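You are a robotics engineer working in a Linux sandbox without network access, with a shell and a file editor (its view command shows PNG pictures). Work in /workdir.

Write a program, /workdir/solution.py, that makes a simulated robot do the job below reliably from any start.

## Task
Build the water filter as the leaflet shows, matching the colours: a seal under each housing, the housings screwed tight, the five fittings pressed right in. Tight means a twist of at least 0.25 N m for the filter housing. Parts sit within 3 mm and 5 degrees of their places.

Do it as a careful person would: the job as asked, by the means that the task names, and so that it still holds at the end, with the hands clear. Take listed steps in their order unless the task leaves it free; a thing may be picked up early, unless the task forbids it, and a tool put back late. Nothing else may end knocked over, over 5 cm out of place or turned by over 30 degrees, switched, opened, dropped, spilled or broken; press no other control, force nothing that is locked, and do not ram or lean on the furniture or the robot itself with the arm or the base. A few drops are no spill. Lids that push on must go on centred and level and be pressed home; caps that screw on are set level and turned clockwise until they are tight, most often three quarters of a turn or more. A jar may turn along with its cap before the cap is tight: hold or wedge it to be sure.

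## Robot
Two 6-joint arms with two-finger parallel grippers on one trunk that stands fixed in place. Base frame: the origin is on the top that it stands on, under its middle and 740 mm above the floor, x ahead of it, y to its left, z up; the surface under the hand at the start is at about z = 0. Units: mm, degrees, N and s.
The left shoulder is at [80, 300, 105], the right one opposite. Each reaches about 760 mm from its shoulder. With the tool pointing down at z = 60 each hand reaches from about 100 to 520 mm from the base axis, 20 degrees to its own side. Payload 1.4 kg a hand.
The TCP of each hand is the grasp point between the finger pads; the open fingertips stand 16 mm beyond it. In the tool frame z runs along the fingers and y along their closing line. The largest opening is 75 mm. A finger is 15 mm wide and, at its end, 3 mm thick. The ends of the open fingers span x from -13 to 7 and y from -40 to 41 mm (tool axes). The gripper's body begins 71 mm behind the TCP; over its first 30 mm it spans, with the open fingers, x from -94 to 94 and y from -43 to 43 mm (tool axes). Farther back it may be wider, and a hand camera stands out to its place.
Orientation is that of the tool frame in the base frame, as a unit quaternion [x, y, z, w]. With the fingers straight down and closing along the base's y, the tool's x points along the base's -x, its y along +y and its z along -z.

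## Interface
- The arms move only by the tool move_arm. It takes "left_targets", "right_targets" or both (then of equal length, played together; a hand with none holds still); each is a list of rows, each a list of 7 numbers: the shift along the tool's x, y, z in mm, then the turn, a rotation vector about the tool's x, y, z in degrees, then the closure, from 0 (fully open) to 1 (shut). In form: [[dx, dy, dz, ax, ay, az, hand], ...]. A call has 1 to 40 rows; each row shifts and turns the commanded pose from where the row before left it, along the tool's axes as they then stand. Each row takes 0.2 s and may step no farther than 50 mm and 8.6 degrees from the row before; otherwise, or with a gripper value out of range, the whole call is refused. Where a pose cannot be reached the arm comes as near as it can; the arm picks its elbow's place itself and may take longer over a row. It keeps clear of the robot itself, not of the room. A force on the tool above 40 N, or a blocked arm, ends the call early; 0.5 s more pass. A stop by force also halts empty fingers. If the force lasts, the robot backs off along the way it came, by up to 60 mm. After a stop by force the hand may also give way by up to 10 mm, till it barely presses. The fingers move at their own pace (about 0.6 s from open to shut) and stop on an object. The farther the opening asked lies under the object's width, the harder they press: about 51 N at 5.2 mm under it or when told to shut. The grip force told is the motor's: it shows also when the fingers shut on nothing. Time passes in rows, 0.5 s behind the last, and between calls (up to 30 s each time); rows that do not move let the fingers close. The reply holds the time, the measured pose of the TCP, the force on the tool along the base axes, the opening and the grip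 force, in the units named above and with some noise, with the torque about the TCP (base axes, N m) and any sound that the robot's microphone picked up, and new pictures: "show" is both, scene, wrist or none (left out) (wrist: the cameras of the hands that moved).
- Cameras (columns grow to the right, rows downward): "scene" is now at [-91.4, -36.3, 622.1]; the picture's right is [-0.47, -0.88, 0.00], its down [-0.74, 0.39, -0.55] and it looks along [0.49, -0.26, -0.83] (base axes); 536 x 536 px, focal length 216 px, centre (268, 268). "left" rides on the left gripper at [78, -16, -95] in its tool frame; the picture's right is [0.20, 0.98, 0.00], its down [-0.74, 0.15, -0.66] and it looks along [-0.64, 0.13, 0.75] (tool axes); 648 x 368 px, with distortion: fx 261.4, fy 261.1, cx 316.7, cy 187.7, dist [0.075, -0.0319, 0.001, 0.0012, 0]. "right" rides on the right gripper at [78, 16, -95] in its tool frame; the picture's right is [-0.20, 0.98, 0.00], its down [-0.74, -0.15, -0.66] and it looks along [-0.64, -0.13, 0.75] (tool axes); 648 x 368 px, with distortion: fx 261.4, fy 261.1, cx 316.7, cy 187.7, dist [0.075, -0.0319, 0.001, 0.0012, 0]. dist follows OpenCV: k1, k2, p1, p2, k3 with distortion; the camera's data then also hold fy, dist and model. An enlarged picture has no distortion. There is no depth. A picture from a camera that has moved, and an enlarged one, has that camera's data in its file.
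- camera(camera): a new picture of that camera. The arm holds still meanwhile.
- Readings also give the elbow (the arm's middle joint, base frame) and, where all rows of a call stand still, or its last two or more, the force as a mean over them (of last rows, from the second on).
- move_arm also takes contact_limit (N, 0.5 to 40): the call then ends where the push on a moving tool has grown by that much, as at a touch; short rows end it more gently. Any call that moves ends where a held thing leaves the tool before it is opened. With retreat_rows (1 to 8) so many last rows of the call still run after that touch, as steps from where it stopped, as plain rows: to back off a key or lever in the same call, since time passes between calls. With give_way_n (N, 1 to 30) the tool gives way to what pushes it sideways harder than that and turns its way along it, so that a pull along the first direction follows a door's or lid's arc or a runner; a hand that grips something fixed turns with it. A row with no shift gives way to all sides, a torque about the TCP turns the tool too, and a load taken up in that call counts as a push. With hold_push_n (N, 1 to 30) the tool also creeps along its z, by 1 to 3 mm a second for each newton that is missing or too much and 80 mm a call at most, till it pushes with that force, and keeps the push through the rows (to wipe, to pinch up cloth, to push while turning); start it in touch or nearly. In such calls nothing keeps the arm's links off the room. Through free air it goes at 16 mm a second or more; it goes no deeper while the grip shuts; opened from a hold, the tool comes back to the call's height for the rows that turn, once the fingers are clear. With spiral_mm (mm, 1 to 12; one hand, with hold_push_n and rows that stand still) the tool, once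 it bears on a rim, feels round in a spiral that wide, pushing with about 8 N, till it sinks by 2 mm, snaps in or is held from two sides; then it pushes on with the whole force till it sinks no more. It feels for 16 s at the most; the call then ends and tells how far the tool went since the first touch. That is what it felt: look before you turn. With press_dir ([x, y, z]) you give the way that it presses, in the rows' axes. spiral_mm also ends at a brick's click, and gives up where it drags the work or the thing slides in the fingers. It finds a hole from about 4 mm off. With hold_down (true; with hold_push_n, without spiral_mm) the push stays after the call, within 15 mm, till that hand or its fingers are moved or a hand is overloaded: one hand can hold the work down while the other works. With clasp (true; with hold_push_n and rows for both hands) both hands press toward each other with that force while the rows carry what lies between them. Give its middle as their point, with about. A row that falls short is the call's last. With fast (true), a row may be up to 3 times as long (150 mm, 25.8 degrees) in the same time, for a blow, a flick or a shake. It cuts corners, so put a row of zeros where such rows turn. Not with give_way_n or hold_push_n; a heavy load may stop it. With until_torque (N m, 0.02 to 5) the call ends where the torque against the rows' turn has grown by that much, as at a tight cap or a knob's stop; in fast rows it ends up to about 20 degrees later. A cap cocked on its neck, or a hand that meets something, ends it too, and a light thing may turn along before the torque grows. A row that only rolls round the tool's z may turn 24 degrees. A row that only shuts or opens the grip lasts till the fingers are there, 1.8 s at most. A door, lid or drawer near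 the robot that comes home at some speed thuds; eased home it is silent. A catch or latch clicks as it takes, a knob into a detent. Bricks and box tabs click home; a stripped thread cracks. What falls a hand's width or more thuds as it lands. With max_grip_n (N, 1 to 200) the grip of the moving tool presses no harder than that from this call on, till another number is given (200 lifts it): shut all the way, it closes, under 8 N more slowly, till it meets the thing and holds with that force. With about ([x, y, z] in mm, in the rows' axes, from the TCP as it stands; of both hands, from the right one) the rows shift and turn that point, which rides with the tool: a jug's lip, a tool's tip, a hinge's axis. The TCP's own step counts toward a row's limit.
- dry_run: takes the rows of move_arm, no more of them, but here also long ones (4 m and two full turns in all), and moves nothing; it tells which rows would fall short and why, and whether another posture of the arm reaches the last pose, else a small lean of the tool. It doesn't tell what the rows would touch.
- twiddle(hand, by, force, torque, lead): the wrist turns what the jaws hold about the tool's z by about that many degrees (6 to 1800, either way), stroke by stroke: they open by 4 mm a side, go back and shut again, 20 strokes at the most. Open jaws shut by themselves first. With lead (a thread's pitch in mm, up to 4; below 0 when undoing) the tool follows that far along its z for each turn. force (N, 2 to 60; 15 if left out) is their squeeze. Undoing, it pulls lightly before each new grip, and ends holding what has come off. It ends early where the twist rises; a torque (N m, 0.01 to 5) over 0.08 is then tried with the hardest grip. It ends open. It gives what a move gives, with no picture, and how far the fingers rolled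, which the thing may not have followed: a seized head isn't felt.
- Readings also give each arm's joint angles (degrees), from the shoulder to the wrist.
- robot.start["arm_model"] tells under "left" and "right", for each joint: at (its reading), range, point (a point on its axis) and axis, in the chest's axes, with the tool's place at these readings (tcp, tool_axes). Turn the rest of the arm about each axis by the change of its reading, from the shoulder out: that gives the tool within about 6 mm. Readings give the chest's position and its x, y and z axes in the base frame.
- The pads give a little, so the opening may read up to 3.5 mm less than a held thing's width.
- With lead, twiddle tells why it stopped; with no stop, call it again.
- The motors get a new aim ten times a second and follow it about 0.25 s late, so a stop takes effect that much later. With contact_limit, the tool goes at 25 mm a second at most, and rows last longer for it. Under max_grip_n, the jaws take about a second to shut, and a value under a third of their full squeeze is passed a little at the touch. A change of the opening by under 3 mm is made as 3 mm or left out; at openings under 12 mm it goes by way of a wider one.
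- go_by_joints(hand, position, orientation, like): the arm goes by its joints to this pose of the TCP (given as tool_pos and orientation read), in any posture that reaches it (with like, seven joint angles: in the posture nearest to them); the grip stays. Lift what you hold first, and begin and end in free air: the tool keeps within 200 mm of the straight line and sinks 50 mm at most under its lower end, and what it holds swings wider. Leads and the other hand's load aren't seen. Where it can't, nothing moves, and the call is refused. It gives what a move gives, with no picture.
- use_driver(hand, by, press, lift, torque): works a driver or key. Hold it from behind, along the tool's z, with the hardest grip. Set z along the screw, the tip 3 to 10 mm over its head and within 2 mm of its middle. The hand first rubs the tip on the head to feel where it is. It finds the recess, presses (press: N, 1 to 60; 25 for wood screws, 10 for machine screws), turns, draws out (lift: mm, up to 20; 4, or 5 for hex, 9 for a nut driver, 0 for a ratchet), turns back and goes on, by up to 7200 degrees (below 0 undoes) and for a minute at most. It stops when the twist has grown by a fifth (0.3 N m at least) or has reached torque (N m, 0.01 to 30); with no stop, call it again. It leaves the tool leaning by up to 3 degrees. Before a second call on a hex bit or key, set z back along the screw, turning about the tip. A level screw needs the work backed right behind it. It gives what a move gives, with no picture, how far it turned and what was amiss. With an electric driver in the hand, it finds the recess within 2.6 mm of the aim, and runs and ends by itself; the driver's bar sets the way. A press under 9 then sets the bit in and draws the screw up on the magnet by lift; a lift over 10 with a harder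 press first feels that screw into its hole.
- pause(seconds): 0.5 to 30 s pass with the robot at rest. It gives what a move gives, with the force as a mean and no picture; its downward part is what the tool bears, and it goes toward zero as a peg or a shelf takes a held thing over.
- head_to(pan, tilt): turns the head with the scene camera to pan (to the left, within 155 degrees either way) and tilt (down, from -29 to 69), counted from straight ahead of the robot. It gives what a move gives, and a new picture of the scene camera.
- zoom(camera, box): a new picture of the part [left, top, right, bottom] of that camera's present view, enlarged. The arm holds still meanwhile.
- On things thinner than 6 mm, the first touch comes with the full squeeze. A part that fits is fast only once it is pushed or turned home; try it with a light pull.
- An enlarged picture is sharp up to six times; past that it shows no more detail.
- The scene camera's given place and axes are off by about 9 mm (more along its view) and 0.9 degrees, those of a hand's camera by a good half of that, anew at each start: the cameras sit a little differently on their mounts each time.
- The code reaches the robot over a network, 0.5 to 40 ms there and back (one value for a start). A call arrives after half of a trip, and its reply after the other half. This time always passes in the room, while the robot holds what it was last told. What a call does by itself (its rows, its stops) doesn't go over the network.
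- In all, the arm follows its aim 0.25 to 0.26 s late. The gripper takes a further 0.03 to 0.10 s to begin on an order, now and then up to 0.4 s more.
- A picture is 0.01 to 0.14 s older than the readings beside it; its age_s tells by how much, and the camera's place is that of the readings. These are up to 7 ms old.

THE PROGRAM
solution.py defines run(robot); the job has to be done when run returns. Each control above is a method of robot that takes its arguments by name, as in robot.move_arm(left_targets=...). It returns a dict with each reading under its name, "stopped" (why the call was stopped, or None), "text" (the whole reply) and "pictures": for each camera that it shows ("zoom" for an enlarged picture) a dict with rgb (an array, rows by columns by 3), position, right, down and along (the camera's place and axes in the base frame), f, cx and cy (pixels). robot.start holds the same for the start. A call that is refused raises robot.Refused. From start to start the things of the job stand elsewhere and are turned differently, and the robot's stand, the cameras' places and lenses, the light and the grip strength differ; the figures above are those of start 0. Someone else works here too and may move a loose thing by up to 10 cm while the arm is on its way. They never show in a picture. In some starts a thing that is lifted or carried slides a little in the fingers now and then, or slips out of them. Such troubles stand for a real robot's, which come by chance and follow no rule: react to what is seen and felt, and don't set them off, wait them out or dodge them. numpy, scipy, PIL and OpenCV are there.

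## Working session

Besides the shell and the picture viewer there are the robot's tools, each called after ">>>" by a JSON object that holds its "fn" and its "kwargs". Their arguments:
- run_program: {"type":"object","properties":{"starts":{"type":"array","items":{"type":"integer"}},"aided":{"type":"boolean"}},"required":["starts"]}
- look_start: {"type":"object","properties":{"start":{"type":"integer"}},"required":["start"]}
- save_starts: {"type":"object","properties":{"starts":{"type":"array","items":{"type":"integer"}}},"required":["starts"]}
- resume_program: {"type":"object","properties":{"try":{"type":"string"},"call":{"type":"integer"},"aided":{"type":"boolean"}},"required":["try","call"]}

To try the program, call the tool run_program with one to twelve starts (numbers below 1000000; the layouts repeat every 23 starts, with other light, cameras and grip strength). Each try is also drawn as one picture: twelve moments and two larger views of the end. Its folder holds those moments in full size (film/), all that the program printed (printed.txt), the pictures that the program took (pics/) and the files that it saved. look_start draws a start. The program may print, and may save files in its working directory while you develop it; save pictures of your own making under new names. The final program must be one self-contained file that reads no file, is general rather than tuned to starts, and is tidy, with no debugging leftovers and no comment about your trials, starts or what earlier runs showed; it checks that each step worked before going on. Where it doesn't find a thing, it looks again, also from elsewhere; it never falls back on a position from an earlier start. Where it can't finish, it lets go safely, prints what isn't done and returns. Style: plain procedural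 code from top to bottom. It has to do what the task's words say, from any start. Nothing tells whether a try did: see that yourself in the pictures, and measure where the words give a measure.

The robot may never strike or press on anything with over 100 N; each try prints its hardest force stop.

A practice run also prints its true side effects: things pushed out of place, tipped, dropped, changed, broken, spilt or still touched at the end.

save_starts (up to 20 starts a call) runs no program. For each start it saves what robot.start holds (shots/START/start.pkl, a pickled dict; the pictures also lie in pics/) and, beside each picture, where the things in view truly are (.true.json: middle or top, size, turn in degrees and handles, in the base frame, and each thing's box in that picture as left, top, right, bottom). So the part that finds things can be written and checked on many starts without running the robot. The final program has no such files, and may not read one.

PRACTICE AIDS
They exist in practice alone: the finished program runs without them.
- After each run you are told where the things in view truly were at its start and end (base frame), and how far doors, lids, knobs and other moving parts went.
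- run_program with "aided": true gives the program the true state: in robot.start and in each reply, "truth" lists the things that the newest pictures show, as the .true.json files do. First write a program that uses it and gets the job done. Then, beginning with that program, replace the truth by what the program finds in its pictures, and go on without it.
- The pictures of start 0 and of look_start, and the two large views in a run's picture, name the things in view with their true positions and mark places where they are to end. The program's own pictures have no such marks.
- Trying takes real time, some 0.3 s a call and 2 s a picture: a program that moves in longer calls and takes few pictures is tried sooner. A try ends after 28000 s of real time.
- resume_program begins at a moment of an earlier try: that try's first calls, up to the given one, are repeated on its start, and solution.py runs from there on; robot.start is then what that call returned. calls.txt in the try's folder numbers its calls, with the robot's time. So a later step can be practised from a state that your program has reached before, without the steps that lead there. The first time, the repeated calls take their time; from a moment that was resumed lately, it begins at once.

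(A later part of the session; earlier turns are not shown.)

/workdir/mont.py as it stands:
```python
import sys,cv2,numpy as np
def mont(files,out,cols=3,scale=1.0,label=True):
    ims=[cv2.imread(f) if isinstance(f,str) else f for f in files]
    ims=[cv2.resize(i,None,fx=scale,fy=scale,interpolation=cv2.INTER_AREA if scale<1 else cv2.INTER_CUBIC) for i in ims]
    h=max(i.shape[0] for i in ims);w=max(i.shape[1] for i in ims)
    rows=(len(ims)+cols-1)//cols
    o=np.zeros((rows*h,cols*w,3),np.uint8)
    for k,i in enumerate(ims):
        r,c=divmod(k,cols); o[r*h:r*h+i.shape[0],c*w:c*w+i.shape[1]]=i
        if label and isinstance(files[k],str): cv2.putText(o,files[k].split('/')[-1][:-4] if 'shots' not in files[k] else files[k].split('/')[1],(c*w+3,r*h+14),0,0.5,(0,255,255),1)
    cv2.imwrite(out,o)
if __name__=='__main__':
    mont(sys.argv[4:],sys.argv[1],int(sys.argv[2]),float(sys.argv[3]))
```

```bash
cd /workdir && cat src/b_shapes.py src/d_body.py
```

```text
# ---------------------------------------------------------------- the things of the job

# Colours as log(R/G), log(B/G) and a range of log brightness, all counted from the table's.
TINTS = {'table': (0, 0, -.62, .6), 'white': (.17, -.15, -.3, 2), 'black': (.1, -.05, -4, -.7),
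         'red': (.85, -.17, -2, 2), 'orange': (.68, -.74, -2, 2), 'yellow': (.24, -.86, -2, 2),
         'wood': (.39, -.49, -2, 2), 'green': (-.42, -.55, -2, 2), 'blue': (-.27, .36, -2, 2),
         'clear': (-.16, .17, -.5, 2)}
COLOURS = list(TINTS) + ['brass', 'grey', 'hole', 'dial', 'chrome']
CHROME = COLOURS.index('chrome')
LOOKS_LIKE = {'brass': dict(wood=1, yellow=1, orange=1), 'clear': dict(blue=1), 'blue': dict(clear=.4),
              'yellow': dict(wood=.5), 'orange': dict(wood=.5), 'grey': dict.fromkeys(TINTS, 1),
              'hole': dict(wood=1, black=1), 'dial': dict(white=1, table=.6, clear=.6)}
MATCH = np.array([[LOOKS_LIKE.get(colour, {}).get(tint, tint == colour) for tint in TINTS] for colour in COLOURS], 'f')


def quads(rings, colour):
    faces = np.stack([rings[:-1, :-1], rings[:-1, 1:], rings[1:, 1:], rings[1:, :-1]], 2).reshape(-1, 4, 3)
    return faces, np.full(len(faces), COLOURS.index(colour))


def lathe(profile, colour, T=np.eye(4), sides=24):
    r, z = np.array(profile, float).T[..., None]
    a = np.linspace(0, 2 * np.pi, sides + 1)
    return quads(apply(T, np.stack([r * np.cos(a), r * np.sin(a), z + 0 * a], -1)), colour)


def block(low, high, colour):
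    square = [(1, 0), (1, 1), (0, 1), (0, 0), (1, 0)]
    rings = np.array([[(.5, .5, 0)] * 5, [(*s, 0) for s in square], [(*s, 1) for s in square], [(.5, .5, 1)] * 5])
    return quads(low + rings * np.subtract(high, low), colour)


def slab(low, high, r, colour):
    """A block with its edges rounded to the radius r."""
    k = np.r_[:16, 0]
    a, (x0, y0, z0), (x1, y1, z1) = (k - k // 4) * np.pi / 6, np.add(low, r), np.subtract(high, r)
    corners = np.array([(x1, y1), (x0, y1), (x0, y0), (x1, y0)])[k // 4]
    rings = [np.c_[corners + r * np.cos(b) * np.c_[np.cos(a), np.sin(a)], 0 * a + z + r * np.sin(b)]
             for z, first in ((z0, -90), (z1, 0)) for b in np.radians([first, first + 30, first + 60, first + 90])]
    return quads(np.array(rings + [rings[-1] * UP]), colour)


def tube(path, radius, colour):
    """A pipe along a path in the y-z plane."""
    steps = unit(np.diff(path, axis=0))
    side = np.cross(unit(np.r_[steps[:1], steps[1:] + steps[:-1], steps[-1:]]), [1, 0, 0])
    a = np.linspace(0, 2 * np.pi, 17)[:, None]
    rings = path[:, None] + radius * (np.cos(a) * [1, 0, 0] + np.sin(a) * side[:, None])
    return quads(np.r_[0 * rings[:1] + path[0], rings, 0 * rings[:1] + path[-1]], colour)


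def mesh(*pieces):
    """Faces with their normals and colours, and the edges between them."""
    faces, colour = (np.concatenate(x) for x in zip(*pieces))
    area = np.cross(faces[:, 2] - faces[:, 0], faces[:, 3] - faces[:, 1]) / 2
    normal = unit(area)
    corners, waiting, shared = np.round(faces * 50 + .123).astype(int), {}, []
    for face in range(len(faces)):
        for k in range(4):
            a, b = corners[face, k].tobytes(), corners[face, (k + 1) % 4].tobytes()
            if a != b and (b, a) in waiting:
                shared.append((face, k, waiting.pop((b, a))))
            else:
                waiting[a, b] = face
    one, k, other = np.array(shared).T
    return dict(faces=faces, normal=normal, area=size(area), colour=colour, rough=.3, enough=.5, one=one, other=other,
                start=faces[one, k], end=faces[one, (k + 1) % 4],
                crease=((normal[one] * normal[other]).sum(1) < .65) & (colour[one] != CHROME) | (colour[one] != colour[other]))


def can(radius, z0, z1, T=np.eye(4)):
    """A cylinder as an obstacle: its pose and half sizes."""
    return T @ shift(0, 0, (z0 + z1) / 2), np.array([radius, (z1 - z0) / 2])


def box(low, high):
    return shift(*np.add(low, high) / 2), np.subtract(high, low) / 2


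def stem(radius):
    return [(0, 0), (radius - .8, 0), (radius, .8), (radius, 15)]


def across(width, heights, depths, spins=(0,), aside=0, spare=15, leans=(*range(-120, 121, 10), -45, 45), cost=0):
    """Grips across a thing's axis, which lies that deep beyond the TCP: tool pose, width, opening and cost."""
    return [(turn(2, spin * DEG) @ shift(0, aside, height) @ turn(1, (180 + lean) * DEG) @ shift(0, 0, -depth),
             width, min(width + spare, 75), cost + .06 * depth)
            for spin in spins for height in heights for depth in depths for lean in leans]


def lying(m, angles):
    """The poses in which a shape touches the table, for pairs of tilt and spin in degrees."""
    tilt, spin = np.radians(angles).reshape(-1, 2).T
    poses = turn(1, tilt) @ turn(2, spin)
    return raised(poses, -(poses[:, 2, :3] @ m['corners'].T).min(1))


def shape(pieces, solids, keys, anchor, least, grain, rests, grips=(), is_round=True):
    """A kind of thing. Its z axis points up when it is mounted, from its lowest point.

    It is sought as a patch of a key colour, of at least that area, round its anchor, in steps of grain.
    rests are the ways it can lie, as (tilt, spin) in degrees; it is laid down in one of the first two.
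    Where it leans on something, it is sought in the poses of leans.
    """
    m = mesh(*pieces)
    points = np.concatenate([m['start'] + k / 6 * (m['end'] - m['start']) for k in range(7)])
    m.update(solids=solids, keys=[COLOURS.index(key) for key in keys.split()], anchor=np.array(anchor, float),
             least=least, grain=grain, grips=grips, round=is_round, centre=np.array([0, 0, points[:, 2].max() / 2]),
             reach=size(np.ptp(points, axis=0)) / 2, dots=points[np.unique(points // 12, axis=0, return_index=True)[1]],
             fine=points[np.unique(points // (1.7 if points.max() < 50 else 4), axis=0, return_index=True)[1]],
             corners=np.unique(m['start'].round(2), axis=0))
    leans = ([(tilt, 0) for tilt in range(20, 180, 23)] if is_round else
             [(tilt + more, spin + twisted) for tilt, spin in rests for more, twisted in ((-25, 0), (25, 0), (0, -45), (0, 45))])
    m.update(rests=lying(m, rests), leans=lying(m, leans))
    return m


def cartridge(colour):
    profile = [(5.6, 0), (18.1, 0), (18.1, 8), (17.6, 8.1), (17.6, 86.9), (18.1, 87), (18.1, 95), (5.6, 95), (5.6, 0)]
    return shape([lathe(profile, colour, sides=32)], [can(18, 0, 95)], colour, (0, 0, 60), 600, 5, [(0, 0), (90, 0)],
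                 across(36, (50,), (0,), spare=20) + across(36, (66, 82), (0,), spare=20, cost=.3))


NECKS = {colour: shift(87 * (k - 1), 30.5, 0) for k, colour in enumerate(['yellow', 'black', 'orange'])}
SOCKETS = {name: (shift(54 * (k - 2), -45.45, 0), colour, bore) for k, (name, colour, bore) in enumerate(
    [('elbow', 'blue', 5.05), ('gauge', 'black', 4.65), ('bung', 'red', 6.), ('knob', 'green', 3.75), ('spout', 'grey', 6.9)])}
DECK, NECK_TOP, SPIGOT_TOP, SOCKET_TOP, RACK_TOP = 30., 44.8, 53., 47.8, 23.
RACK_HOLES = [(-84.3, -30.2, 7.), (-30, 25, 4.), (15, -30, 4.7), (50, 25, 6.3), (95, -30, 5.3)]
NOZZLE = shift(0, 0, 31) @ turn(0, 90 * DEG)
BEND = np.linspace(0, np.pi / 2, 7)
SWAN = np.r_[[(0, 0, 40.5)], np.c_[0 * BEND, 26.2 * np.cos(BEND) - 26.2, 105.1 + 26.2 * np.sin(BEND)],
             np.c_[0 * BEND, -45.3 - 14.6 * np.sin(BEND), 116.7 + 14.6 * np.cos(BEND)], [(0, -59.9, 101.3)]]

SHAPES = {
    'base': shape(
        [lathe([(19.5, DECK), (22.7, DECK), (22.7, NECK_TOP), (19.5, NECK_TOP), (19.5, DECK)], colour, T, 32)
         for colour, T in NECKS.items()]
        + [lathe([(4.95, DECK), (4.95, 50), (3, SPIGOT_TOP), (0, SPIGOT_TOP)], colour, T, 16) for colour, T in NECKS.items()]
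        + [lathe([(11.45, DECK), (11.45, SOCKET_TOP), (bore, SOCKET_TOP), (bore, DECK)], colour, T)
           for T, colour, bore in SOCKETS.values()],
        [box((-135, -68, 0), (135, 68, DECK))] + [can(22.7, 0, NECK_TOP, T) for T in NECKS.values()]
        + [can(5, 0, SPIGOT_TOP, T) for T in NECKS.values()] + [can(11.5, 0, SOCKET_TOP, T) for T, _, _ in SOCKETS.values()],
        'red', (0, -45.45, 42), 150, 3.5, [], is_round=False),
    'rack': shape(
        [block((-112, -48, .3), (112, 48, RACK_TOP), 'wood')]
        + [lathe([(r + more, 0), (r * more, 0)], colour, shift(x, y, RACK_TOP), 16)
           for x, y, r in RACK_HOLES[1:] for more, colour in ((1, 'wood'), (0, 'hole'))],
        [box((-112, -48, 0), (112, 48, RACK_TOP))], 'wood', (0, 0, RACK_TOP), 7000, 11, [(0, 0)], is_round=False),
    'board': shape([block((-120, -32, 0), (120, 32, 5), 'wood')],
                   [box((-120, -33, 0), (120, 33, 5))] + [can(26, 0, 16, shift(x, 0, 0)) for x in (-87, 0, 87)],
                   'wood', (0, 0, 5), 3000, 11, [(0, 0)], is_round=False),
    'seal': shape(
        [lathe([(26.3 + 2.5 * np.sin(a), 2.5 - 2.6 * np.cos(a)) for a in np.arange(.5, 9) * np.pi / 4], 'red', sides=32)], [can(29, 0, 5)],
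        'red', (0, 0, 5), 150, 2.2, [(0, 0)],
        [grip for lean in range(-30, 31, 10) for aside in (26, -26) for grip in across(
            4.7, (2 + abs(lean) / 8.5,), (16,), aside=aside, spare=13, leans=(lean,), cost=abs(lean) / 2.5 - 1)]),
    'yellow': cartridge('yellow'), 'black': cartridge('black'), 'orange': cartridge('orange'),
    'housing': shape(
        [lathe([(24.1, 14), (24.1, 0), (28.4, 0), (28.4, 14), (27.8, 14.1)], 'blue', sides=32),
         lathe([(27.8, 14.1), (27.8, 92)], 'clear', sides=32),
         lathe([(27.8, 92), (27.8, 103), (24.7, 106), (0, 106)], 'blue', sides=32),
         lathe([(0, 92), (24.1, 92), (24.1, 14)], 'clear', sides=32)],
        [can(28.3, 0, 106)], 'blue', (0, 0, 99), 350, 6, [(0, 0), (90, 0), (180, 0)],
        across(56, (50, 70), (0,), spare=19) + across(56, (36, 90), (0,), spare=19, cost=.5)),
    'elbow': shape(
        [lathe(stem(4.75) + [(8.9, 15), (8.9, 36.6), (5.9, 41), (0, 41)], 'blue'),
         lathe([(6.3, 0), (6.3, 23.2), (5.4, 24.2), (0, 24.2)], 'blue', NOZZLE)],
        [can(4.75, 0, 15), can(9, 15, 41), can(6.3, 0, 24.2, NOZZLE)], 'blue', (0, 0, 29), 120, 2.5, [(90, 0), (90, 180)],
        across(33, (31,), (6, 10, 12.5), (0,), -7.6) + across(33, (31,), (6, 10, 12.5), (180,), 7.6)
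        + across(18, (28,), (2, 8), (90, 270)), False),
    'gauge': shape(
        [lathe(stem(4.25) + [(6, 15), (6, 21)], 'brass'), lathe([(6, 21), (17, 21), (17, 37), (15.3, 37)], 'black', sides=32),
         lathe([(15.3, 37), (0, 37)], 'dial', sides=32)],
        [can(5, 0, 21), can(17, 21, 37)], 'black white', (0, 0, 27), 100, 2.5, [(0, 0), (90, 0), (58, 0), (180, 0)],
        across(34, (29, 32), (3, 8, 11))),
    'bung': shape(
        [lathe(stem(5.45) + [(10, 15), (10, 29.5), (7.5, 32), (0, 32)], 'red')],
        [can(5.5, 0, 15), can(10.3, 15, 32)], 'red', (0, 0, 22), 100, 2.5, [(90, 0), (0, 0), (180, 0)],
        across(20.5, (22, 25), (6, 10, 12.5)) + across(20.5, (27,), (10, 12), cost=.5)),
    'knob': shape(
        [lathe(stem(3.3), 'brass'), lathe([(3.3, 15), (8.9, 15), (8.9, 21), (0, 21)], 'green'),
         lathe([(0, 21), (15, 21), (15, 34.3), (12.1, 38), (0, 38)], 'green', sides=6)],
        [can(3.3, 0, 15), can(9, 15, 21), can(15, 21, 38)], 'green', (0, 0, 29), 150, 3,
        [(90, 30), (60, 0), (90, 0), (60, 30), (180, 0)],
        across(28, (28,), (3, 7, 11))),
    'spout': shape(
        [lathe(stem(6.5) + [(10, 15), (10, 36), (6.3, 40.5), (0, 40.5)], 'chrome'), tube(SWAN, 4.7, 'chrome')],
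        [can(6.5, 0, 15), can(10, 15, 40), can(5, 34, 115), box((-5, -65, 118), (5, -5, 136)), can(5, 101, 125, shift(0, -60, 0))],
        'chrome', (0, 0, 25), 500, 4, [(93, 0), (93, 180)],
        across(20, (29,), (8,), range(0, 360, 15), spare=22, leans=range(-90, 91, 10))
        + across(20, (27,), (11, 13), (0, 180), spare=22, leans=range(-80, 81, 10), cost=1)
        + [grip for height in (56, 72) for grip in across(9.4, (height,), (3,), range(0, 360, 15), 0, 26, range(-90, 91, 15), height / 6 - 9)]
        + across(9.4, (56, 72, 88), (11.5,), (0, 180), 0, 20, (*range(-90, -49, 10), *range(50, 91, 10)), 3)
        + across(9.4, (85, 100), (3,), (90, 270), 0, 26, range(-90, 91, 10), 8), False),
}
SHAPES['base'].update(rests=np.eye(4)[None], enough=.18)
WHOLE_BASE = dict(SHAPES['base'], **mesh(slab((-135, -67.7, 5.5), (135, 68.4, DECK + .3), 4.2, 'grey'),
                                         (SHAPES['base']['faces'], SHAPES['base']['colour'])))
WHOLE_BASE['enough'] = .25
SHAPES['housing']['rough'] = .5
SHAPES['seal']['leans'] = SHAPES['seal']['leans'][:4]
SHAPES['spout']['centre'] = np.array([0, 0, 25.])


# ---------------------------------------------------------------- the robot's body and what it must keep off

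# The finger along the tool's z: where its sloping edge lies and how thick it is.
FINGER_Z = np.array([-62, -50, -40, -20, 0, 16.])
FINGER_BACK = np.array([-94, -92, -62, -38, -20, -7.5])
FINGER_THICK = np.array([27, 27, 22, 14, 8, 3.])


def finger_balls():
    balls = []
    for z in (14.5, 10, 4, -3, -11, -20, -31, -43, -53):
        r, back = np.interp(z, FINGER_Z, FINGER_THICK) / 2, np.interp(z, FINGER_Z, FINGER_BACK)
        count = int(np.ceil((7 - back - 2 * r) / max(1.7 * r, 6))) + 1
        balls += [(x, r, z, r) for x in np.linspace(back + r, 7 - r, count)]
    return np.array(balls)


FINGER = finger_balls()
BETWEEN = FINGER[(FINGER[:, 2] < -15) & (FINGER[:, 0] < -20)][::2] * [1, 0, 1, 1]  # where the fingers must not catch anything else
PALM = np.array([(x, y, -73, 13) for x in (-83, -57, -30, -4) for y in (-32, 0, 32)]
                + [(-44, 0, z, 32) for z in (-105, -135, -166)]
                + [(-75, 0, -92, 19), (10, 5, -103, 8), (35, 9, -101, 8), (58, 13, -99, 8), (83, 17, -99, 18)])
ARM = ([(1, (0, 0, 0), 45)] + [(1, (0, 0, z), 39) for z in (55, 105, 155, 205)] + [(1, (0, 0, 264), 52), (2, (35, 0, 45), 52)]
       + [(2, (x, 0, 60), 35) for x in (95, 145, 195)] + [(2, (245, 0, 60), 44), (3, (35, 0, 45), 36), (3, (74, 0, 60), 42)]
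       + [(1, (22, 0, z), 35) for z in (160, 205)])
FIXTURES = [can(30, 0, 450, turn(1, -17 * DEG)), can(56, 0, 14), can(42, 0, 50)] + [
    solid for y in (-300, 300) for solid in (box((24, y - 100, 0), (96, y + 100, 8)), can(44, 0, 70, shift(60, y, 0)))]
# The hand and the fixtures as the robot reckons them when it keeps them apart by itself: balls, and rods with their radii.
GUARD = np.array([(x, side * y, z, r) for side in (1, -1) for x, y, z, r in (
    (-4, 40, 10, 13), (-2, 46, -41, 19), (-78, 49, -62, 23), (-72, 10, -87, 31), (-6, 56, -66, 15))]
    + [(-44, 0, -110, 35), (-42, 0, -172, 35), (85, 19, -110, 20)])
RODS = [(can(0, 0, 450, turn(1, -17 * DEG)), 42), (can(0, 0, 0), 65)] + [
    rod for y in (-300, 300) for rod in ((box((60, y - 73, 26), (60, y + 73, 26)), 41), (can(0, 0, 113, shift(60, y, 0)), 48))]


def hand_balls(hand, opening):
    """Balls (x, y, z, radius) that fill the hand, in the tool's frame; the fingers come first."""
    finger = FINGER + [0, opening / 2, 0, 0]
    return np.r_[finger, finger * [1, -1, 1, 1], PALM * [1, SIDE[hand], 1, 1]]


def body_balls(hand, q, balls):
    """Centres and radii of the given balls on the tool and of the arm's balls, for a stack of postures."""
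    F = frames(hand, q)
    arm = np.stack([F[link][..., :3, :] @ (*centre, 1) for link, centre, _ in ARM], -2)
    tool = balls[:, :3] @ np.swapaxes(F[6][..., :3, :3], -1, -2) + F[6][..., None, :3, 3]
    return np.concatenate([tool, arm], -2), np.r_[balls[:, 3], [r for _, _, r in ARM]]


def hand_faces(opening):
    """The hand as its own camera sees it, a little oversize, in the tool's frame."""
    faces = [block((-94, -50, -84), (11, 50, -61), 'black')[0]]
    for side in (1, -1):
        rings = np.array([[(9, -.8, z), (9, t + 2.5, z), (x - 2, t + 2.5, z), (x - 2, -.8, z), (9, -.8, z)]
                          for z, x, t in zip(FINGER_Z + [0, 0, 0, 0, 0, 3], FINGER_BACK, FINGER_THICK)])
        rings = np.r_[rings, 0 * rings[:1] + rings[-1].mean(0)] + [0, opening / 2, 0]
        faces.append(quads(rings * [1, side, 1], 'black')[0][:, ::side])
    return np.concatenate(faces)


def distance(solid, points):
    T, half = solid
    local = (points - T[:3, 3]) @ T[:3, :3]
    if len(half) == 1:
        return size(local) - half[0]
    if len(half) == 2:
        local = np.stack([size(local[..., :2]), local[..., 2]], -1)
    over = abs(local) - half
    return size(np.maximum(over, 0)) + np.minimum(over.max(-1), 0)


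def solids_of(kind, T):
    return [(T @ S, half) for S, half in SHAPES[kind]['solids']]


def cover(p, centres, radii, mask):
    """Marks in mask where balls lie in the picture."""
    ring = np.array([(np.cos(a), np.sin(a)) for a in np.arange(12) * np.pi / 6])
    for centre, r in zip(apply(inv(p['pose']), centres), radii):
        if centre[2] > r + 20:
            across = unit(np.cross(centre, (0, 1, 0)))
            rim = centre + 1.04 * r * ring @ np.array([across, np.cross(unit(centre), across)])
            cv2.fillConvexPoly(mask, np.clip(pixel(p, rim), -9000, 9000).astype(np.int32), 1)


def cover_solids(p, solids, margin, mask):
    a = np.arange(16) * np.pi / 8
    for T, half in solids:
        h = half + margin
        foot = h[0] * np.c_[np.cos(a), np.sin(a)] if len(h) == 2 else h[:2] * [(1, 1), (1, -1), (-1, 1), (-1, -1)]
        corners = apply(inv(p['pose']) @ T, [(x, y, z) for x, y in foot for z in (-h[-1], h[-1])])
        if corners[:, 2].min() > 20:
            cv2.fillConvexPoly(mask, cv2.convexHull(np.clip(pixel(p, corners), -9000, 9000).astype(np.int32)), 1)
```

```bash
cd /workdir && cat src/j_search.py src/e_paths.py
```

```text
# ---------------------------------------------------------------- finding things again

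def squared(grasp, T):
    """The pose in the hand nearest to T that the flat pads leave to a thing that is gripped across its axis."""
    T = twist([0, 0, 0, *np.cross(T[:3, 2], unit(T[:3, 2] * [1, 0, 1]))]) @ T
    return shift(0, inv(grasp.tool)[1, 3] - T[1, 3], 0) @ T


def sight_held(hand, p):
    """Finds the held thing in its hand's picture, where it may have slid, and tells whether it is still there."""
    arm = now.arms[hand]
    kind, view, down = arm.held.kind, inv(arm.eye), -arm.tool[2, :3] * [1, 0, 1]
    m, small, loose = SHAPES[kind], kind in SOCKETS and kind != 'spout', kind == 'seal' or arm.grasp.odd
    spread = ((3, 3, 2, 8, 8, 8) if loose else (2, 1, 2, 1.5, 1.5, 2) if small
              else (5, .7, 5, 1, 8, 1) if kind == 'spout' else (3, 1, 3, 2, 6, 2))

    def fit(guess, handicap):
        prior = belief(guess, inv(guess)[:3, 3], spread, m['round'] or kind == 'spout')
        T, score, _ = track(m, view @ guess, p, [6, 4, 2.5, 1.5, 1, .6][small:5 + (kind == 'spout')], prior)
        return score - handicap, T

    def jogged(T):
        return twist(RNG.normal(0, [1.5, 0, 2, 0, 4 * DEG, 0])) @ T @ turn(2, RNG.normal(0, 5 * DEG))

    was = arm.in_hand if loose else squared(arm.grasp, arm.in_hand)
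    fits = best_first([fit(was @ turn(2, spin * DEG), spin / 1000) for spin in ((0, 20, 40) if kind == 'knob' else (0,))])
    if fits[0][0] < (.36 if small else .55):
        fits += [fit(shift(*slide * down) @ turn(1, tilt * DEG) @ was @ turn(2, swing * DEG), .2 if small else .08)
                 for slide in (-7, 0, 7, 14, 21) for tilt in (-12, 0, 12) for swing in ((-15, 0, 15) if kind == 'spout' else (0,))]
    if not loose and arm.opening > 3 and best_first(fits)[0][0] < .28:  # it may have swung right round between the pads
        fits += [fit(shift(0, 0, 5) @ turn(1, angle * DEG) @ shift(*-apply(was, (0, 0, along)) * [1, 0, 1]) @ was, .2)
                 for angle in range(0, 360, 15) for along in np.linspace(.08, .92, 5) * m['dots'][:, 2].max()]
    for _ in range(12 * (kind == 'spout')):
        fits.append(fit(jogged(squared(arm.grasp, arm.eye @ best_first(fits)[0][1])), .015))
    score, T = best_first(fits)[0]
    print('  held', len(now.log), f'{score:.2f}', untwist(arm.eye @ T @ inv(arm.in_hand))[:3], f'{angle_between((arm.eye @ T)[:3, 2], arm.in_hand[:3, 2]) / DEG:.1f}', arm.opening)  #dbg
    now.notes.append(('fit', len(now.log), kind, T, score))  #dbg
    if arm.opening > 3 and score > .28:
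        arm.in_hand = arm.eye @ T
    return arm.opening > (3 if score > .28 else max(3, .7 * arm.width))


def move_base(T):
    for thing in now.things:
        if thing.seat:
            thing.pose = T @ inv(now.base) @ thing.pose
    now.base = T


def forget(thing, spot):
    now.things = [it for it in now.things if it is not thing]
    now.hints.append((thing.kind, spot, 110))
    now.stale = True


def review(p, but=None):
    """Notices tall loose things that are no longer where they were."""
    for thing in things_of('housing', *NECKS):
        if thing is not but and not thing.seat and thing.pose is not None:
            shown, share = agreement(p, thing.kind, thing.pose)
            print('  review', len(now.log), thing.kind, middle(thing), f'{shown:.2f} {share:.2f}') if shown > .6 and share < .45 else 0  #dbg
            if shown > .6 and share < .2:
                forget(thing, middle(thing))


def observe(hand, but=None):
    """A hand picture with all that is known entered in it, but for one thing; 'base' is the base's pose as it shows it."""
    arm, p = now.arms[hand], look(hand)
    if arm.held:
        p['held'] = sight_held(hand, p)
        account_for(p, arm.held.kind, arm.tool @ arm.in_hand)
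    for thing in now.things:
        if thing is not but and thing.pose is not None:
            account_for(p, thing.kind, thing.pose)
    T, score, info = sight_base(p, 1)
    p['base'], p['base seen'] = p['pose'] @ T if score > .35 else now.base, score > .35
    moved = untwist(inv(now.base) @ p['base'])
    doubt = np.diag(np.linalg.inv(info[np.ix_([0, 1, 5], [0, 1, 5])] + 1e-6 * np.eye(3))) ** .5 / [.5, .5, .25 * DEG]
    trusty = score > .5 and doubt.max() < 1 and size(arm.force) < 7 and size(p['base'][:3, 3] - p['pose'][:3, 3]) < 330
    if trusty and (size(moved[:2]) > 4 or abs(moved[5]) > 1.5 * DEG):
        print('  BASE MOVED', len(now.log), f'{score:.2f}', moved * [1, 1, 1, 57, 57, 57])  #dbg
        move_base(levelled(p['base']))
    p['base shown'] = agreement(p, 'base', now.base)[0]
    account_for(p, 'base', p['base'])
    p['base score'] = score  #dbg
    review(p, but)
    return p


def rested(m, T):
    """The pose T, tilted into a way of resting on the table if it is nearly in one."""
    ups = m['rests'][:, 2, :3]
    if m['round']:
        ups = np.c_[size(ups[:, :2])[:, None] * unit(T[2, :2]), ups[:, 2]]
    up, centre = T[:3, :3] @ ups[(ups @ T[2, :3]).argmax()], apply(T, m['centre'])
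    near = up[2] > np.cos((5 if m['round'] else 11) * DEG)
    return shift(*centre) @ twist([0, 0, 0, *np.cross(up, UP) * near]) @ shift(*-centre) @ T


def refit(p, thing, T):
    """Fits a thing again from the pose T, also nearer and farther, as the hand may be lower or higher than it is thought to be.

    Gives a score in which the colours count too, the pose as it is seen, and how far that lies above where the thing rests.
    """
    kind, m, points = thing.kind, SHAPES[thing.kind], apply(T, SHAPES[thing.kind]['fine'])
    floor = max(points[:, 2].min(), 0) * (gaps(points, np.zeros(len(points)), obstacles('right', [thing])).min() < 5)
    T = settle(kind, T, p, [10, 6, 4], (20, 20, 1.5, 2, 2, 90))[1]
    ray, tilt = apply(T, m['centre']) - p['pose'][:3, 3], 8 if abs(m['rests'][:, 2, 2] - T[2, 2]).min() > .03 else 2
    fits = [settle(kind, shift(*ray * rise / min(ray[2], -60)) @ T, p, [4, 2.5, 1.5, 1], (20, 20, 2.5, tilt, tilt, 90))
            for rise in (0, -12, -6, 6)[:1 if kind == 'spout' else 4]]
    score, T = best_first([(score - .004 * abs(S - T)[2, 3], S) for score, S in fits])[0]
    score += .3 * (agreement(p, kind, T)[1] - .5) + dial_bonus(p, kind, T)
    score -= np.clip(1.5 * (.97 - coverage(p, kind, T)), 0, .2) if kind == 'bung' else 0
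    T = T if floor > 3 else rested(m, T)
    error = apply(T, m['fine'])[:, 2].min() - floor
    return score - (max(abs(error) - 3, 0) / 20) ** 2, T, error


def either_way(thing):
    """The ways in which a thing can rest where it is, pointing as it does or the opposite way."""
    m, yaw = SHAPES[thing.kind], np.arctan2(thing.pose[1, 2], thing.pose[0, 2])
    floor = max(apply(thing.pose, m['corners'])[:, 2].min(), 0)
    poses = [turn(2, yaw + more) @ raised(rest, floor) for more in (0, np.pi) for rest in m['rests']]
    return [shift(*(apply(thing.pose, m['anchor']) - apply(T, m['anchor'])) * [1, 1, 0]) @ T for T in poses]


def resight(p, thing, enough):
    """Finds a loose thing again in a picture, where it was or near there; tells whether it did so with enough of a score."""
    kind = thing.kind
    score, T, error = refit(p, thing, thing.pose)
    score -= .2 * (kind == 'spout')
    for fits in candidates(kind, p, middle(thing), 130):
        near = [S for other, S in best_first(fits) if other > max(.25, score - .4) and plausible(kind, S, thing)
                and (score < .4 and kind not in missing() or size(apply(S, SHAPES[kind]['centre']) - middle(thing)) < 40)]
        for other, S, height in (refit(p, thing, S) for S in near[:3] + (either_way(thing) if kind == 'bung' else [])):
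            if other - .05 > score:
                score, T, error = other - .05, S, height
        if score > SURE + .1:
            break
    now.notes.append(('fit', len(now.log), kind, inv(p['pose']) @ T, score))  #dbg
    print('  seen', len(now.log), kind, f'{score:.2f} {agreement(p, kind, T)[1]:.2f}', apply(T, SHAPES[kind]['centre']), apply(T, SHAPES[kind]['centre']) - middle(thing), T[:3, 2], f'{error:.1f}')  #dbg
    if score > enough:
        along = T[:3, 2] @ thing.pose[:3, 2]
        thing.pose, thing.error = raised(T @ END_FOR_END if kind == 'housing' and along < 0 else T, -error), error
        if kind == 'housing':
            thing.doubtful = thing.doubtful or abs(along) < .8
            check_ends(dict(p, pose=raised(p['pose'], -error)), thing)
    return score > enough


def tells_turn(thing, cameras):
    """Whether cameras at these poses show a seated thing whole, and from where its turn can be told, if that matters."""
    m, local = SHAPES[thing.kind], inv(cameras) @ thing.pose
    x, y, z = np.moveaxis(local[..., :3, :3] @ m['dots'].T + local[..., :3, 3:], -2, 0)
    framed = ((abs(x) < 1.1 * z) & (y > -.66 * z) & (y < .3 * z))[..., m['dots'][:, 2] > 24].all(-1)
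    return framed & (abs(unit(inv(local)[..., :3, 3] - m['dots'].max(0) * UP)[..., 0]) < .75) | m['round'] | (not thing.seat)


def stand_off(hand, thing):
    """Brings a hand's camera to where it sees a thing well, this hand's if it can; gives that hand."""
    near, spot = 120 + SHAPES[thing.kind]['reach'] / 2, apply(thing.pose, SHAPES[thing.kind]['dots'].mean(0))
    for far, steep in ((near + 110, 55), (near + 200, 75)):
        for viewer in sorted(hands(), key=lambda other: other != hand):
            choice = viewpoints(viewer, spot, near, far, steep * DEG, 25)
            choice = choice[tells_turn(thing, forward(viewer, choice) @ now.arms[viewer].eye)]
            if len(choice) and attempt(travel, viewer, choice[abs(size((choice - now.arms[viewer].q) * SWEEP) - 160).argmin()]):
                return viewer
    return hand


def relocate(hand, thing):
    """Finds a loose thing again from here or else from nearby, or gives it up for lost; tells whether it was found."""
    if resight(observe(hand, thing), thing, CLEAR - .12 * (thing.kind == 'spout')):
        return True
    if resight(observe(stand_off(hand, thing), thing), thing, .42):
        return True
    forget(thing, middle(thing))
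    return False


def look_into(thing):
    """Looks at one end of a housing, to tell its mouth from its bottom."""
    options = [(abs(unit((forward(hand, q) @ now.arms[hand].eye)[:3, 3] - middle(thing)) @ thing.pose[:3, 2]), hand, q)
               for hand in hands() for q in viewpoints(hand, middle(thing), 190, 300, 60 * DEG, 45)]
    for _, hand, q in sorted(options, key=lambda option: -option[0] - RNG.uniform(0, .1))[:3]:
        if thing.doubtful and attempt(travel, hand, q) and not relocate(hand, thing):
            break
    thing.doubtful = False


def overview(p):
    """Enters the robot and all that is known into a scene picture."""
    p['pose'] = now.scene['pose']
    mask_robot(p)
    account_for(p, 'base', now.base)
    for thing in now.things:
        account_for(p, thing.kind, thing.pose)
    return p


def rescan():
    """Parks the arms and goes over the table again with the scene camera."""
    for hand in SIDE:
        park(hand)
    find_things(overview(mosaic()), now.base[:3, 3], 520)
    now.stale = False


def in_sight(camera, spots, tops):
    """How well a hand's camera at this pose shows each of the spots, given the heights of what stands on the table."""
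    x, y, z = apply(inv(camera), spots).T
    shown = (abs(x) < z) & (y > -.6 * z) & (y < .25 * z)
    for height in (20, 28, 45, 70, 100, 135):
        point = spots + (camera[:3, 3] - spots) * (height - spots[:, 2:]) / (camera[2, 3] - spots[:, 2:])
        i, j = np.clip((point - CELLS[0, 0])[:, :2] / CELL + .5, 0, np.array(tops.shape) - 1).astype(int).T
        shown &= tops[i, j] < height
    return shown * np.clip((480 - size(spots - camera[:3, 3])) / 240, 0, 1)


def search(views):
    """Looks for the missing things with the hands' cameras, where they are likeliest to be."""
    tops, solids = np.zeros(CELLS.shape[:2]), obstacles('right')
    for height in (4, 20, 28, 45, 70, 100, 135):
        tops[np.min([distance(solid, CELLS + [0, 0, height]) for solid in solids], 0) < 0] = height
    x, y = CELLS[..., 0], CELLS[..., 1]
    spaced = (x % 20 == 0) & (y % 20 == 0) & (x > 20) & (y > now.wall) & (y < 300) & (now.fields[0][2] > 0) & (tops < 40)
    spots = CELLS[spaced] + (tops[spaced, None] + 8) * UP
    usual, left = (.06 + now.unseen[spaced] + (now.fields[1][2][spaced] < 9)) * (tops[spaced] == 0) + .02, np.ones(len(spots))
    for _ in range(views):
        if not missing():
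            break
        hope = left * (usual + sum(np.exp(-(size(spots - spot) / radius) ** 2) * 3000 / radius ** 1.7
                                   for kind, spot, radius in now.hints if kind in missing()))
        options = [(hand, q, in_sight(forward(hand, q) @ now.arms[hand].eye, spots, tops))
                   for spot in RNG.choice(spots, 5, p=hope / hope.sum()) for hand in hands()
                   for q in viewpoints(hand, spot, 170, 340, 55 * DEG, 45)[:25]]
        if options:
            hand, q, shown = max(options, key=lambda option: option[2] @ hope)
            left *= 1 - .85 * shown
            print('  search', len(now.log), hand, missing(), (shown * hope) @ spots / (shown @ hope), f'{shown @ hope:.0f} of {hope.sum():.0f}')  #dbg
            if attempt(travel, hand, q):
                find_things(observe(hand), forward(hand, q)[:3, 3], 420)
    now.hints = [hint for hint in now.hints if hint[0] in missing()]
    map_room(now.scene)


# ---------------------------------------------------------------- keeping clear

CELL = 4.
CELLS = np.stack(np.meshgrid(np.arange(-100, 800, CELL), np.arange(-900, 800, CELL), 0, indexing='ij'), -1)[:, :, 0]
SWEEP = np.array([400, 400, 350, 250, 200, 130])  # how far the hand goes for each radian of a joint
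ROOMY = 26
# Ever less choosy ways: the clearance, how fast it is gained from the ends, the length of a leg and how far the legs stray.
WAYS = [((25, 25, 115), (.12, .12, .35), 9000, .3), ((20, 20, 80), (.08, .08, .25), 300, .4), ((18, 18, 50), (.06, .06, .15), 200, .5),
        ((8, 10, 20), (.02, .02, .05), 100, .6), ((8, 10, 20), (.02, .02, .05), 50, 1), ((3, 4, 10), (0, 0, .01), 50, .6)]


def other_hand(hand):
    return 'left' if hand == 'right' else 'right'


def obstacles(hand, but=()):
    """The solids that this arm must keep off: the fixtures, the things on the table and the other, parked arm."""
    other = other_hand(hand)
    centres, radii = body_balls(other, PARK, np.r_[hand_balls(other, 75)[-len(PALM):], [(-15, 0, -25, 55)]])
    return (FIXTURES + solids_of('base', now.base) + [(shift(*c), np.array([r])) for c, r in zip(centres, radii)]
            + [solid for thing in now.things if thing.pose is not None and not any(thing is it for it in but)
               for solid in solids_of(thing.kind, thing.pose)])


def gaps(centres, radii, solids):
    """The gap from each ball to the room and the solids; gaps over ROOMY are not told apart."""
    points, r = centres.reshape(-1, 3), np.resize(radii, centres.shape[:-1]).ravel()
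    x, y, z = points.T.copy()
    gap = np.minimum(y - now.wall - np.clip((150 - x) / 10, 0, 25), ROOMY + r)
    for top, lean, field in now.fields:
        i = np.clip((x - lean * z - CELLS[0, 0, 0]) / CELL + .5, 0, field.shape[0] - 1).astype(int)
        j = np.clip((y - CELLS[0, 0, 1]) / CELL + .5, 0, field.shape[1] - 1).astype(int)
        gap = np.minimum(gap, np.sqrt(field[i, j] ** 2 + np.maximum(z - top, 0) ** 2))
    gap -= r
    low, high = (points - r[:, None]).min(0) - ROOMY, (points + r[:, None]).max(0) + ROOMY
    for T, half in solids:
        extent = abs(T[:3, :3]) @ half[[0, -2 % len(half), -1]]
        if (T[:3, 3] + extent > low).all() and (T[:3, 3] - extent < high).all():
            near = np.nonzero(abs(z - T[2, 3]) - r < extent[2] + ROOMY)[0]
            for k, along in enumerate((x, y)):
                near = near[abs(along[near] - T[k, 3]) - r[near] < extent[k] + ROOMY]
            gap[near] = np.minimum(gap[near], distance((T, half), points[near]) - r[near])
    return gap.reshape(centres.shape[:-1])


def leeway(hand, q):
    """How far postures are from those that the robot refuses because it would meet itself."""
    centres, radii = body_balls(hand, q - now.arms[hand].model[:6], GUARD * [1, SIDE[hand], 1, 1])
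    own, upper = slice(len(GUARD)), slice(len(GUARD), len(GUARD) + 5)
    apart = size(centres[..., own, None, :] - centres[..., None, upper, :]) - radii[own, None] - radii[upper]
    gap = np.min([distance(rod, centres) - radius for rod, radius in RODS], 0) - radii
    return np.minimum(apart.min((-1, -2)), np.delete(gap, upper, -1).min(-1))


def clearance(hand, q, balls, solids):
    """Three columns, for each posture: the gap at the fingertips, the gap elsewhere and the height above the table."""
    centres, radii = body_balls(hand, q, balls)
    keep = np.r_[:len(balls), len(balls) + 2:len(radii)]
    gap, tips = gaps(centres[:, keep], radii[keep], solids), np.r_[balls[:, 2] > -25, np.zeros(len(ARM) - 2, bool)]
    return np.c_[gap[:, tips].min(1), np.minimum(gap[:, ~tips].min(1), 1.5 * leeway(hand, q) - 2), (centres[..., 2] - radii)[:, keep].min(1)]


def between(a, b, step):
    return a + (b - a) * np.linspace(0, 1, 2 + int(size((b - a) * SWEEP) / step))[1:, None]


def way_out(hand, q, balls, solids):
    """Short steps that lead from the posture q back and up, out of a narrow place."""
    path, gap = [q], clearance(hand, q[None], balls, solids)[0, :2].min()
    while gap < ROOMY - 1 and len(path) < 9:
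        here = forward(hand, path[-1])
        poses = raised(here, RNG.uniform(0, 9, 80)) @ twist(RNG.normal([0, 0, -5, 0, 0, 0], [4, 3, 5, .015, .04, .015], (80, 6)))
        steps, room = inverse(hand, poses)
        found = clearance(hand, steps, balls, solids).min(1)
        gain = found + (poses[:, :3, 3] - here[:3, 3]) @ (UP - here[:3, 2]) / 8 + np.minimum(room, 8 * DEG) / DEG
        gain[(room < DEG) | (found < gap - 1)] = -np.inf
        if np.isinf(gain.max()):
            break
        path.append(steps[gain.argmax()])
        gap = found[gain.argmax()]
    return path


def route(hand, start, goal, balls, solids):
    """Postures that lead from start to goal, high and well clear except near the two ends; None if there is no way."""
    leaving, arriving = way_out(hand, start, balls, solids), way_out(hand, goal, balls, solids)
    ends = start, goal = np.array([leaving[-1], arriving[-1]])
    at_ends = clearance(hand, ends, balls, solids)
    for wanted, slope, stride, scatter in WAYS:
        def free(q):
            away = size((q[:, None] - ends) * SWEEP)[..., None]
            need = np.minimum(wanted, (at_ends - 2 + away * slope).min(1))
            reachable = inverse(hand, forward(hand, q))
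            return ((clearance(hand, q, balls, solids) >= need).all(1) & (size(reachable[0] - q) < .01)
                    & (reachable[1] > np.minimum(3 * DEG, away.min((1, 2)) / 2000)))

        share, lift, stray = RNG.random((3, int(900 * scatter), 1))
        nodes = start + np.clip(2.2 * share - .6, 0, 1) * (goal - start)
        nodes += lift * ((PARK - nodes) * [0, 1, 1, 1, .6, 0] + RNG.normal(0, scatter, nodes.shape) * stray)
        nodes = np.r_[ends, nodes[free(nodes)][:300]]
        lengths, checked = size((nodes[:, None] - nodes) * SWEEP), set()
        lengths += lengths ** 2 / stride + 25
        doubt = np.maximum(150 - clearance(hand, nodes, balls, solids)[:, 2], 0) / 2
        for _ in range(100):
            cost, before = dijkstra(lengths + doubt, indices=1, return_predecessors=True)
            if np.isinf(cost[0]):
                break
            chain = [0]
            while chain[-1] != 1:
                chain.append(before[chain[-1]])
            for a, b in zip(chain, chain[1:]):
                if (a, b) not in checked and not free(between(nodes[a], nodes[b], 14)).all():
                    lengths[a, b] = lengths[b, a] = np.inf
                    doubt[[a, b]] += 80
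                    break
                checked.add((a, b))
            else:
                return np.array(leaving[1:] + list(nodes[chain[1:-1]]) + arriving[::-1])
    return None


def viewpoints(hand, spot, near, far, steep, gap):
    """Postures from which the hand's camera sees a spot from above, between two distances, with a gap all round."""
    count = 6000
    around, tilt = RNG.uniform(0, 2 * np.pi, count), np.arccos(RNG.uniform(np.cos(steep), 1, count))
    camera = (shift(*spot) @ turn(2, around) @ turn(1, np.pi - tilt) @ shift(0, 0, -RNG.uniform(near, far, count))
              @ turn(2, RNG.uniform(0, 2 * np.pi, count)) @ turn(0, RNG.uniform(-.25, -.08, count)))
    q, room = inverse(hand, camera @ inv(now.arms[hand].eye))
    q = q[room > 8 * DEG][:400]
    if len(q):
        balls = carried(hand) + [0, 0, 0, max(gap - 20, 0)]
        q = q[clearance(hand, q, balls, obstacles(hand)).min(1) > min(gap, 20)]
    if len(q):
        rays = (forward(hand, q) @ now.arms[hand].eye)[:, None, :3, 3] - spot
        sights = spot + unit(rays) * np.arange(45, near, 15)[:, None]
        solids = [solid for solid in obstacles(hand) if distance(solid, np.array(spot)) > 0]
        q = q[gaps(sights, np.full(sights.shape[1], 8.), solids).min(1) > 0]
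    return q
```

```bash
cd /workdir && cat dev/ed.py dev/resume.py dev/M.py dev/verify.py | head -150; ls runs | tail -40
```

```text
import glob as _g
def _p(f): return _g.glob('/workdir/src/'+f+'*')[0]
def sub(f,a,b,n=1):
    s=open(_p(f)).read();assert s.count(a)==1 or (n==0 and a in s),(f,s.count(a),a);open(_p(f),'w').write(s.replace(a,b))
def redef(f,name,text):
    import re
    s=open(_p(f)).read();m=re.search(r'^def '+name+r'\(.*?(?=^\n\n\S|\Z)',s,re.S|re.M);assert m,name
    open(_p(f),'w').write(s[:m.start()]+text.strip('\n')+'\n'+s[m.end():])
# usage: resume.py RUNFOLDER CALL [step] : builds a solution.py that goes on from a checkpoint
import sys,os,glob
d=glob.glob('/workdir/runs/'+sys.argv[1]+'*')[0] if not os.path.isdir('/workdir/runs/'+sys.argv[1]) else '/workdir/runs/'+sys.argv[1]
n=sys.argv[2];count=int(sys.argv[3]) if len(sys.argv)>3 else 99
open('/tmp/r.py','w').write(f'''
def go(robot):
    restore(robot,'{d}/state_{n}.pkl')
    del now.seats[{count}:]
    {sys.argv[4] if len(sys.argv)>4 else 'pass'}
    attempt(build)
    for seat in now.seats: print('Not done:',seat.kind)
    for hand in SIDE: attempt(park, hand)
def run(robot):
    quietly(lambda: go(robot))
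''')
os.system('cd /workdir && python build.py /tmp/r.py')
print(os.path.basename(d),n)
import sys,zlib,traceback,glob,pickle,time,json;sys.path.insert(0,'/workdir')
for _f in sorted(glob.glob('/workdir/'+__import__('os').environ.get('SRC','src')+'/*.py')): exec(compile(open(_f).read(),_f,'exec'))
from mont import mont
np.set_printoptions(precision=2,suppress=True,linewidth=200)
def runlog(d): return pickle.load(open(d+'/log.pkl','rb'))
def runpic(d,L,i,cam):
    p=dict(L[i][2]['pictures'][cam]);f=f'{d}/pics/{i:03d}_{cam}.png';p['rgb']=cv2.imread(f)[...,::-1].copy();return p
def old_survey(d):
    L=runlog(d);sc=runpic(d,L,2,'scene');n=[i for i,l in enumerate(L) if l[0]=='camera'][0]
    big=cv2.resize(sc['rgb'],None,fx=4,fy=4,interpolation=cv2.INTER_CUBIC)
    for i in range(3,n):
        u,v=L[i][1]['box'][:2];t=runpic(d,L,i,'zoom')['rgb'];o=big[4*v:4*v+536,4*u:4*u+536];o[:]=np.clip(t*(o.mean((0,1))/t.mean((0,1))),0,255)
    b=np.array([L[i][1]['box'] for i in range(3,n)])*4;u,v=b[:,:2].min(0);U,V=b[:,2:].max(0)
    return dict(sc,rgb=big[v:V,u:U].copy(),f=sc['f']*4,cx=sc['cx']*4-u,cy=sc['cy']*4-v),L[n][2]['truth']
SURV=sorted(glob.glob('/workdir/runs/00[89]_start*'))
KIND={'filter base':'base','seal ring':'seal','sediment cartridge':'yellow','carbon cartridge':'black','resin cartridge':'orange','filter housing':'housing','inlet elbow':'elbow','pressure gauge':'gauge','drain bung':'bung','tap knob':'knob','swan spout':'spout'}
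def show(p,g=1.4): return np.clip(p['image'][...,::-1]*g,0,255).astype(np.uint8)
def paint(im,p,m,Tc,col=(0,255,255),z=1,screens=()):
    c=outline(m,Tc,p,600)
    for u in (pixel(p,apply(Tc,c['points']))+.5)*z-.5: cv2.circle(im,tuple(np.round(u).astype(int).tolist()),1 if z>1 else 0,col,-1)
def crop(p,m,Tc,n=260,screens=(),pad=1.4):
    uv=pixel(p,apply(Tc,m['faces'].reshape(-1,3)));w=min(np.ptp(uv,axis=0).max()*pad,700);c=(uv.min(0)+uv.max(0))/2;z=n/w
    A=np.array([[z,0,n/2-z*c[0]],[0,z,n/2-z*c[1]]]);im=cv2.warpAffine(show(p),A,(n,n),flags=cv2.INTER_CUBIC)
    for u in pixel(p,apply(Tc,outline(m,Tc,p,150)['points'])): cv2.circle(im,tuple(np.round(A@np.r_[u,1]).astype(int).tolist()),1,(0,255,255),-1)
    return im
PAL=np.array([(150,120,90),(255,255,255),(0,0,0),(0,0,220),(0,130,255),(0,230,230),(90,150,190),(0,170,0),(255,50,0),(255,200,120)],np.uint8)
def load(path):
    vars(now).update(pickle.loads(zlib.decompress(open(path,'rb').read())));now.log=[];now.notes=[]
def looks_of(run):
    d=glob.glob(f'/workdir/runs/{run}*')[0];log,notes=pickle.load(open(d+'/log.pkl','rb'))
    looks=[n for n in notes if n[0]=='look'];files=sorted(glob.glob(d+'/pics/*_right.png')+glob.glob(d+'/pics/*_left.png'),key=lambda f:int(f.split('/')[-1].split('_')[0]))[-len(looks):]
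    for n,fn in zip(looks,files):
        p=picture(dict(n[8],rgb=cv2.imread(fn)[...,::-1].copy()));p['screens'].append(screen(p,apply(inv(n[4]),hand_faces(n[5]))));p['pose']=n[3];p['n']=n[2];p['note']=n
        yield p
def sheet(ims,k):
    ims=list(ims);ims+=[ims[0]*0]*(-len(ims)%k);cv2.imwrite('/tmp/a.png',np.vstack([np.hstack(ims[i:i+k]) for i in range(0,len(ims),k)]))
def checkpoint(name=''): pass
def states(d): return sorted(glob.glob(d+'/state_*.pkl'),key=lambda f:int(f.split('_')[-1][:-4]))
def state_before(d,n):
    fs=states(d);ok=[f for f in fs if int(f.split('_')[-1][:-4])<=n];load(ok[-1] if ok else fs[0]);return (ok or fs)[-1 if ok else 0]
def at(run,n):
    d=glob.glob('/workdir/runs/'+run+'*')[0];f=state_before(d,n)
    log,notes=pickle.load(open(d+'/log.pkl','rb'))
    for l in log[max(0,n-40):n]:
        if l: take_readings(l[2])
    for t in now.things: vars(t).setdefault('doubtful',False);vars(t).setdefault('relays',0)
    for a in now.arms.values(): vars(a).setdefault('width',a.opening)
    vars(now).setdefault('failures',[]);now.log=[None]*n
    return f
def prepared_n(run):
    d=glob.glob('/workdir/runs/'+run+'*')[0]
    return [int(l.split()[1]) for l in open(d+'/trace.txt') if l.startswith('==') and 'prepared' in l][0]
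def at_clean(run,n):
    """the state before call n, with the room map as it was when the job was prepared"""
    at(run,prepared_n(run));map_room(now.scene);keep={k:getattr(now,k) for k in ('fields','unseen','wall','scene')}
    f=at(run,n);vars(now).update(keep);now.failures=[]
    for t in now.things: t.trouble=dict.fromkeys(SIDE,0)
    return f
def last_fit(run,n,kind):
    d=glob.glob('/workdir/runs/'+run+'*')[0];log,notes=pickle.load(open(d+'/log.pkl','rb'))
    f=[x for x in notes if x[0]=='fit' and x[2]==kind and x[1]<=n][-1];l=[x for x in notes if x[0]=='look' and x[2]==f[1]][0]
    return l[3]@f[3]
def tell(plan): 
    print('   plan',plan and (round(plan.cost,1),plan.hand,'relay'*(plan.place is not None),'odd'*plan.grasp.odd,inv(plan.grasp.tool)[:3,2],inv(plan.grasp.tool)[:3,3]))
def mounted_till(run,kind):
    """the prepared state with everything before this kind mounted; gives its seat"""
    at_clean(run,prepared_n(run));plan_job()
    for seat in now.seats:
        if seat.kind==kind: return seat
        loose=[t for t in things_of(seat.kind) if not t.seat]
        th=loose[0] if loose else SimpleNamespace(kind=seat.kind,trouble=dict.fromkeys(SIDE,0),doubtful=False,relays=0)
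        if not loose: now.things.append(th)
        th.seat=seat;seat.thing=th;th.pose=now.base@seat.pose@shift(0,0,5*(seat.kind=='housing'))
ALL=[d.split('/')[-1] for d in sorted(glob.glob('/workdir/runs/04[35]_*')) if any('prepared' in l for l in open(d+'/trace.txt'))]
def angle_between(a, b): return np.arccos(np.clip((a * b).sum(-1), -1, 1))
now.tints={};_picture=picture
def picture(raw,camera=None): return _picture(raw,camera or raw['rgb'].shape[0]==368 and ('l' if 0 else 'h'))
import glob,pickle,re,sys,numpy as np
for d in sorted(glob.glob('/workdir/runs/'+sys.argv[1]+'_*'),key=lambda f:int(f.split('start')[1])):
    log,notes=pickle.load(open(d+'/log.pkl','rb'));L=open(d+'/trace.txt').read().split('\n')
    snaps=sum('heard: snap' in x[2]['text'] for x in log if x);other=[(i+1,re.search('heard: (.*)',x[2]['text'])[1]) for i,x in enumerate(log) if x and 'heard:' in x[2]['text'] and 'snap' not in x[2]['text']]
    seals=[];tw=[];last=None;turns=[]
    for i,l in enumerate(L):
        if l.startswith('  measured'): last=float(l.split('[')[1].split()[2])
        if l.startswith('  turn'): turns.append((int(l.split()[2]),float(re.findall(r'\[([^\]]*)\]',l)[2].split()[2])))
        if re.match(r'== \d+ done seal',l): seals.append(last)
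        if re.match(r'== \d+ done housing',l): tw.append('%d:%.0f(%.0f) z%.1f'%(turns[-1][0]*10,turns[-1][1],np.median([t[1] for t in turns]),last));turns=[]
    print(d[-11:],'snaps',snaps,'seals',seals,'twist',tw,other,'setbacks',sum(l.startswith('Setback') for l in L),[l for l in L if l.startswith(('Not','CRASH'))])
053_start59
053_start60
053_start61
053_start62
053_start63
053_start64
053_start65
053_start66
053_start67
053_start68
053_start69
053_start71
054_start72
054_start73
054_start74
054_start75
054_start76
054_start77
054_start78
054_start80
054_start81
054_start82
054_start83
054_start84
055_start80
056_start78
057_start78
058_start84
059_start85
059_start86
059_start87
059_start88
059_start89
059_start90
059_start91
059_start92
059_start93
059_start94
059_start95
059_start96
```

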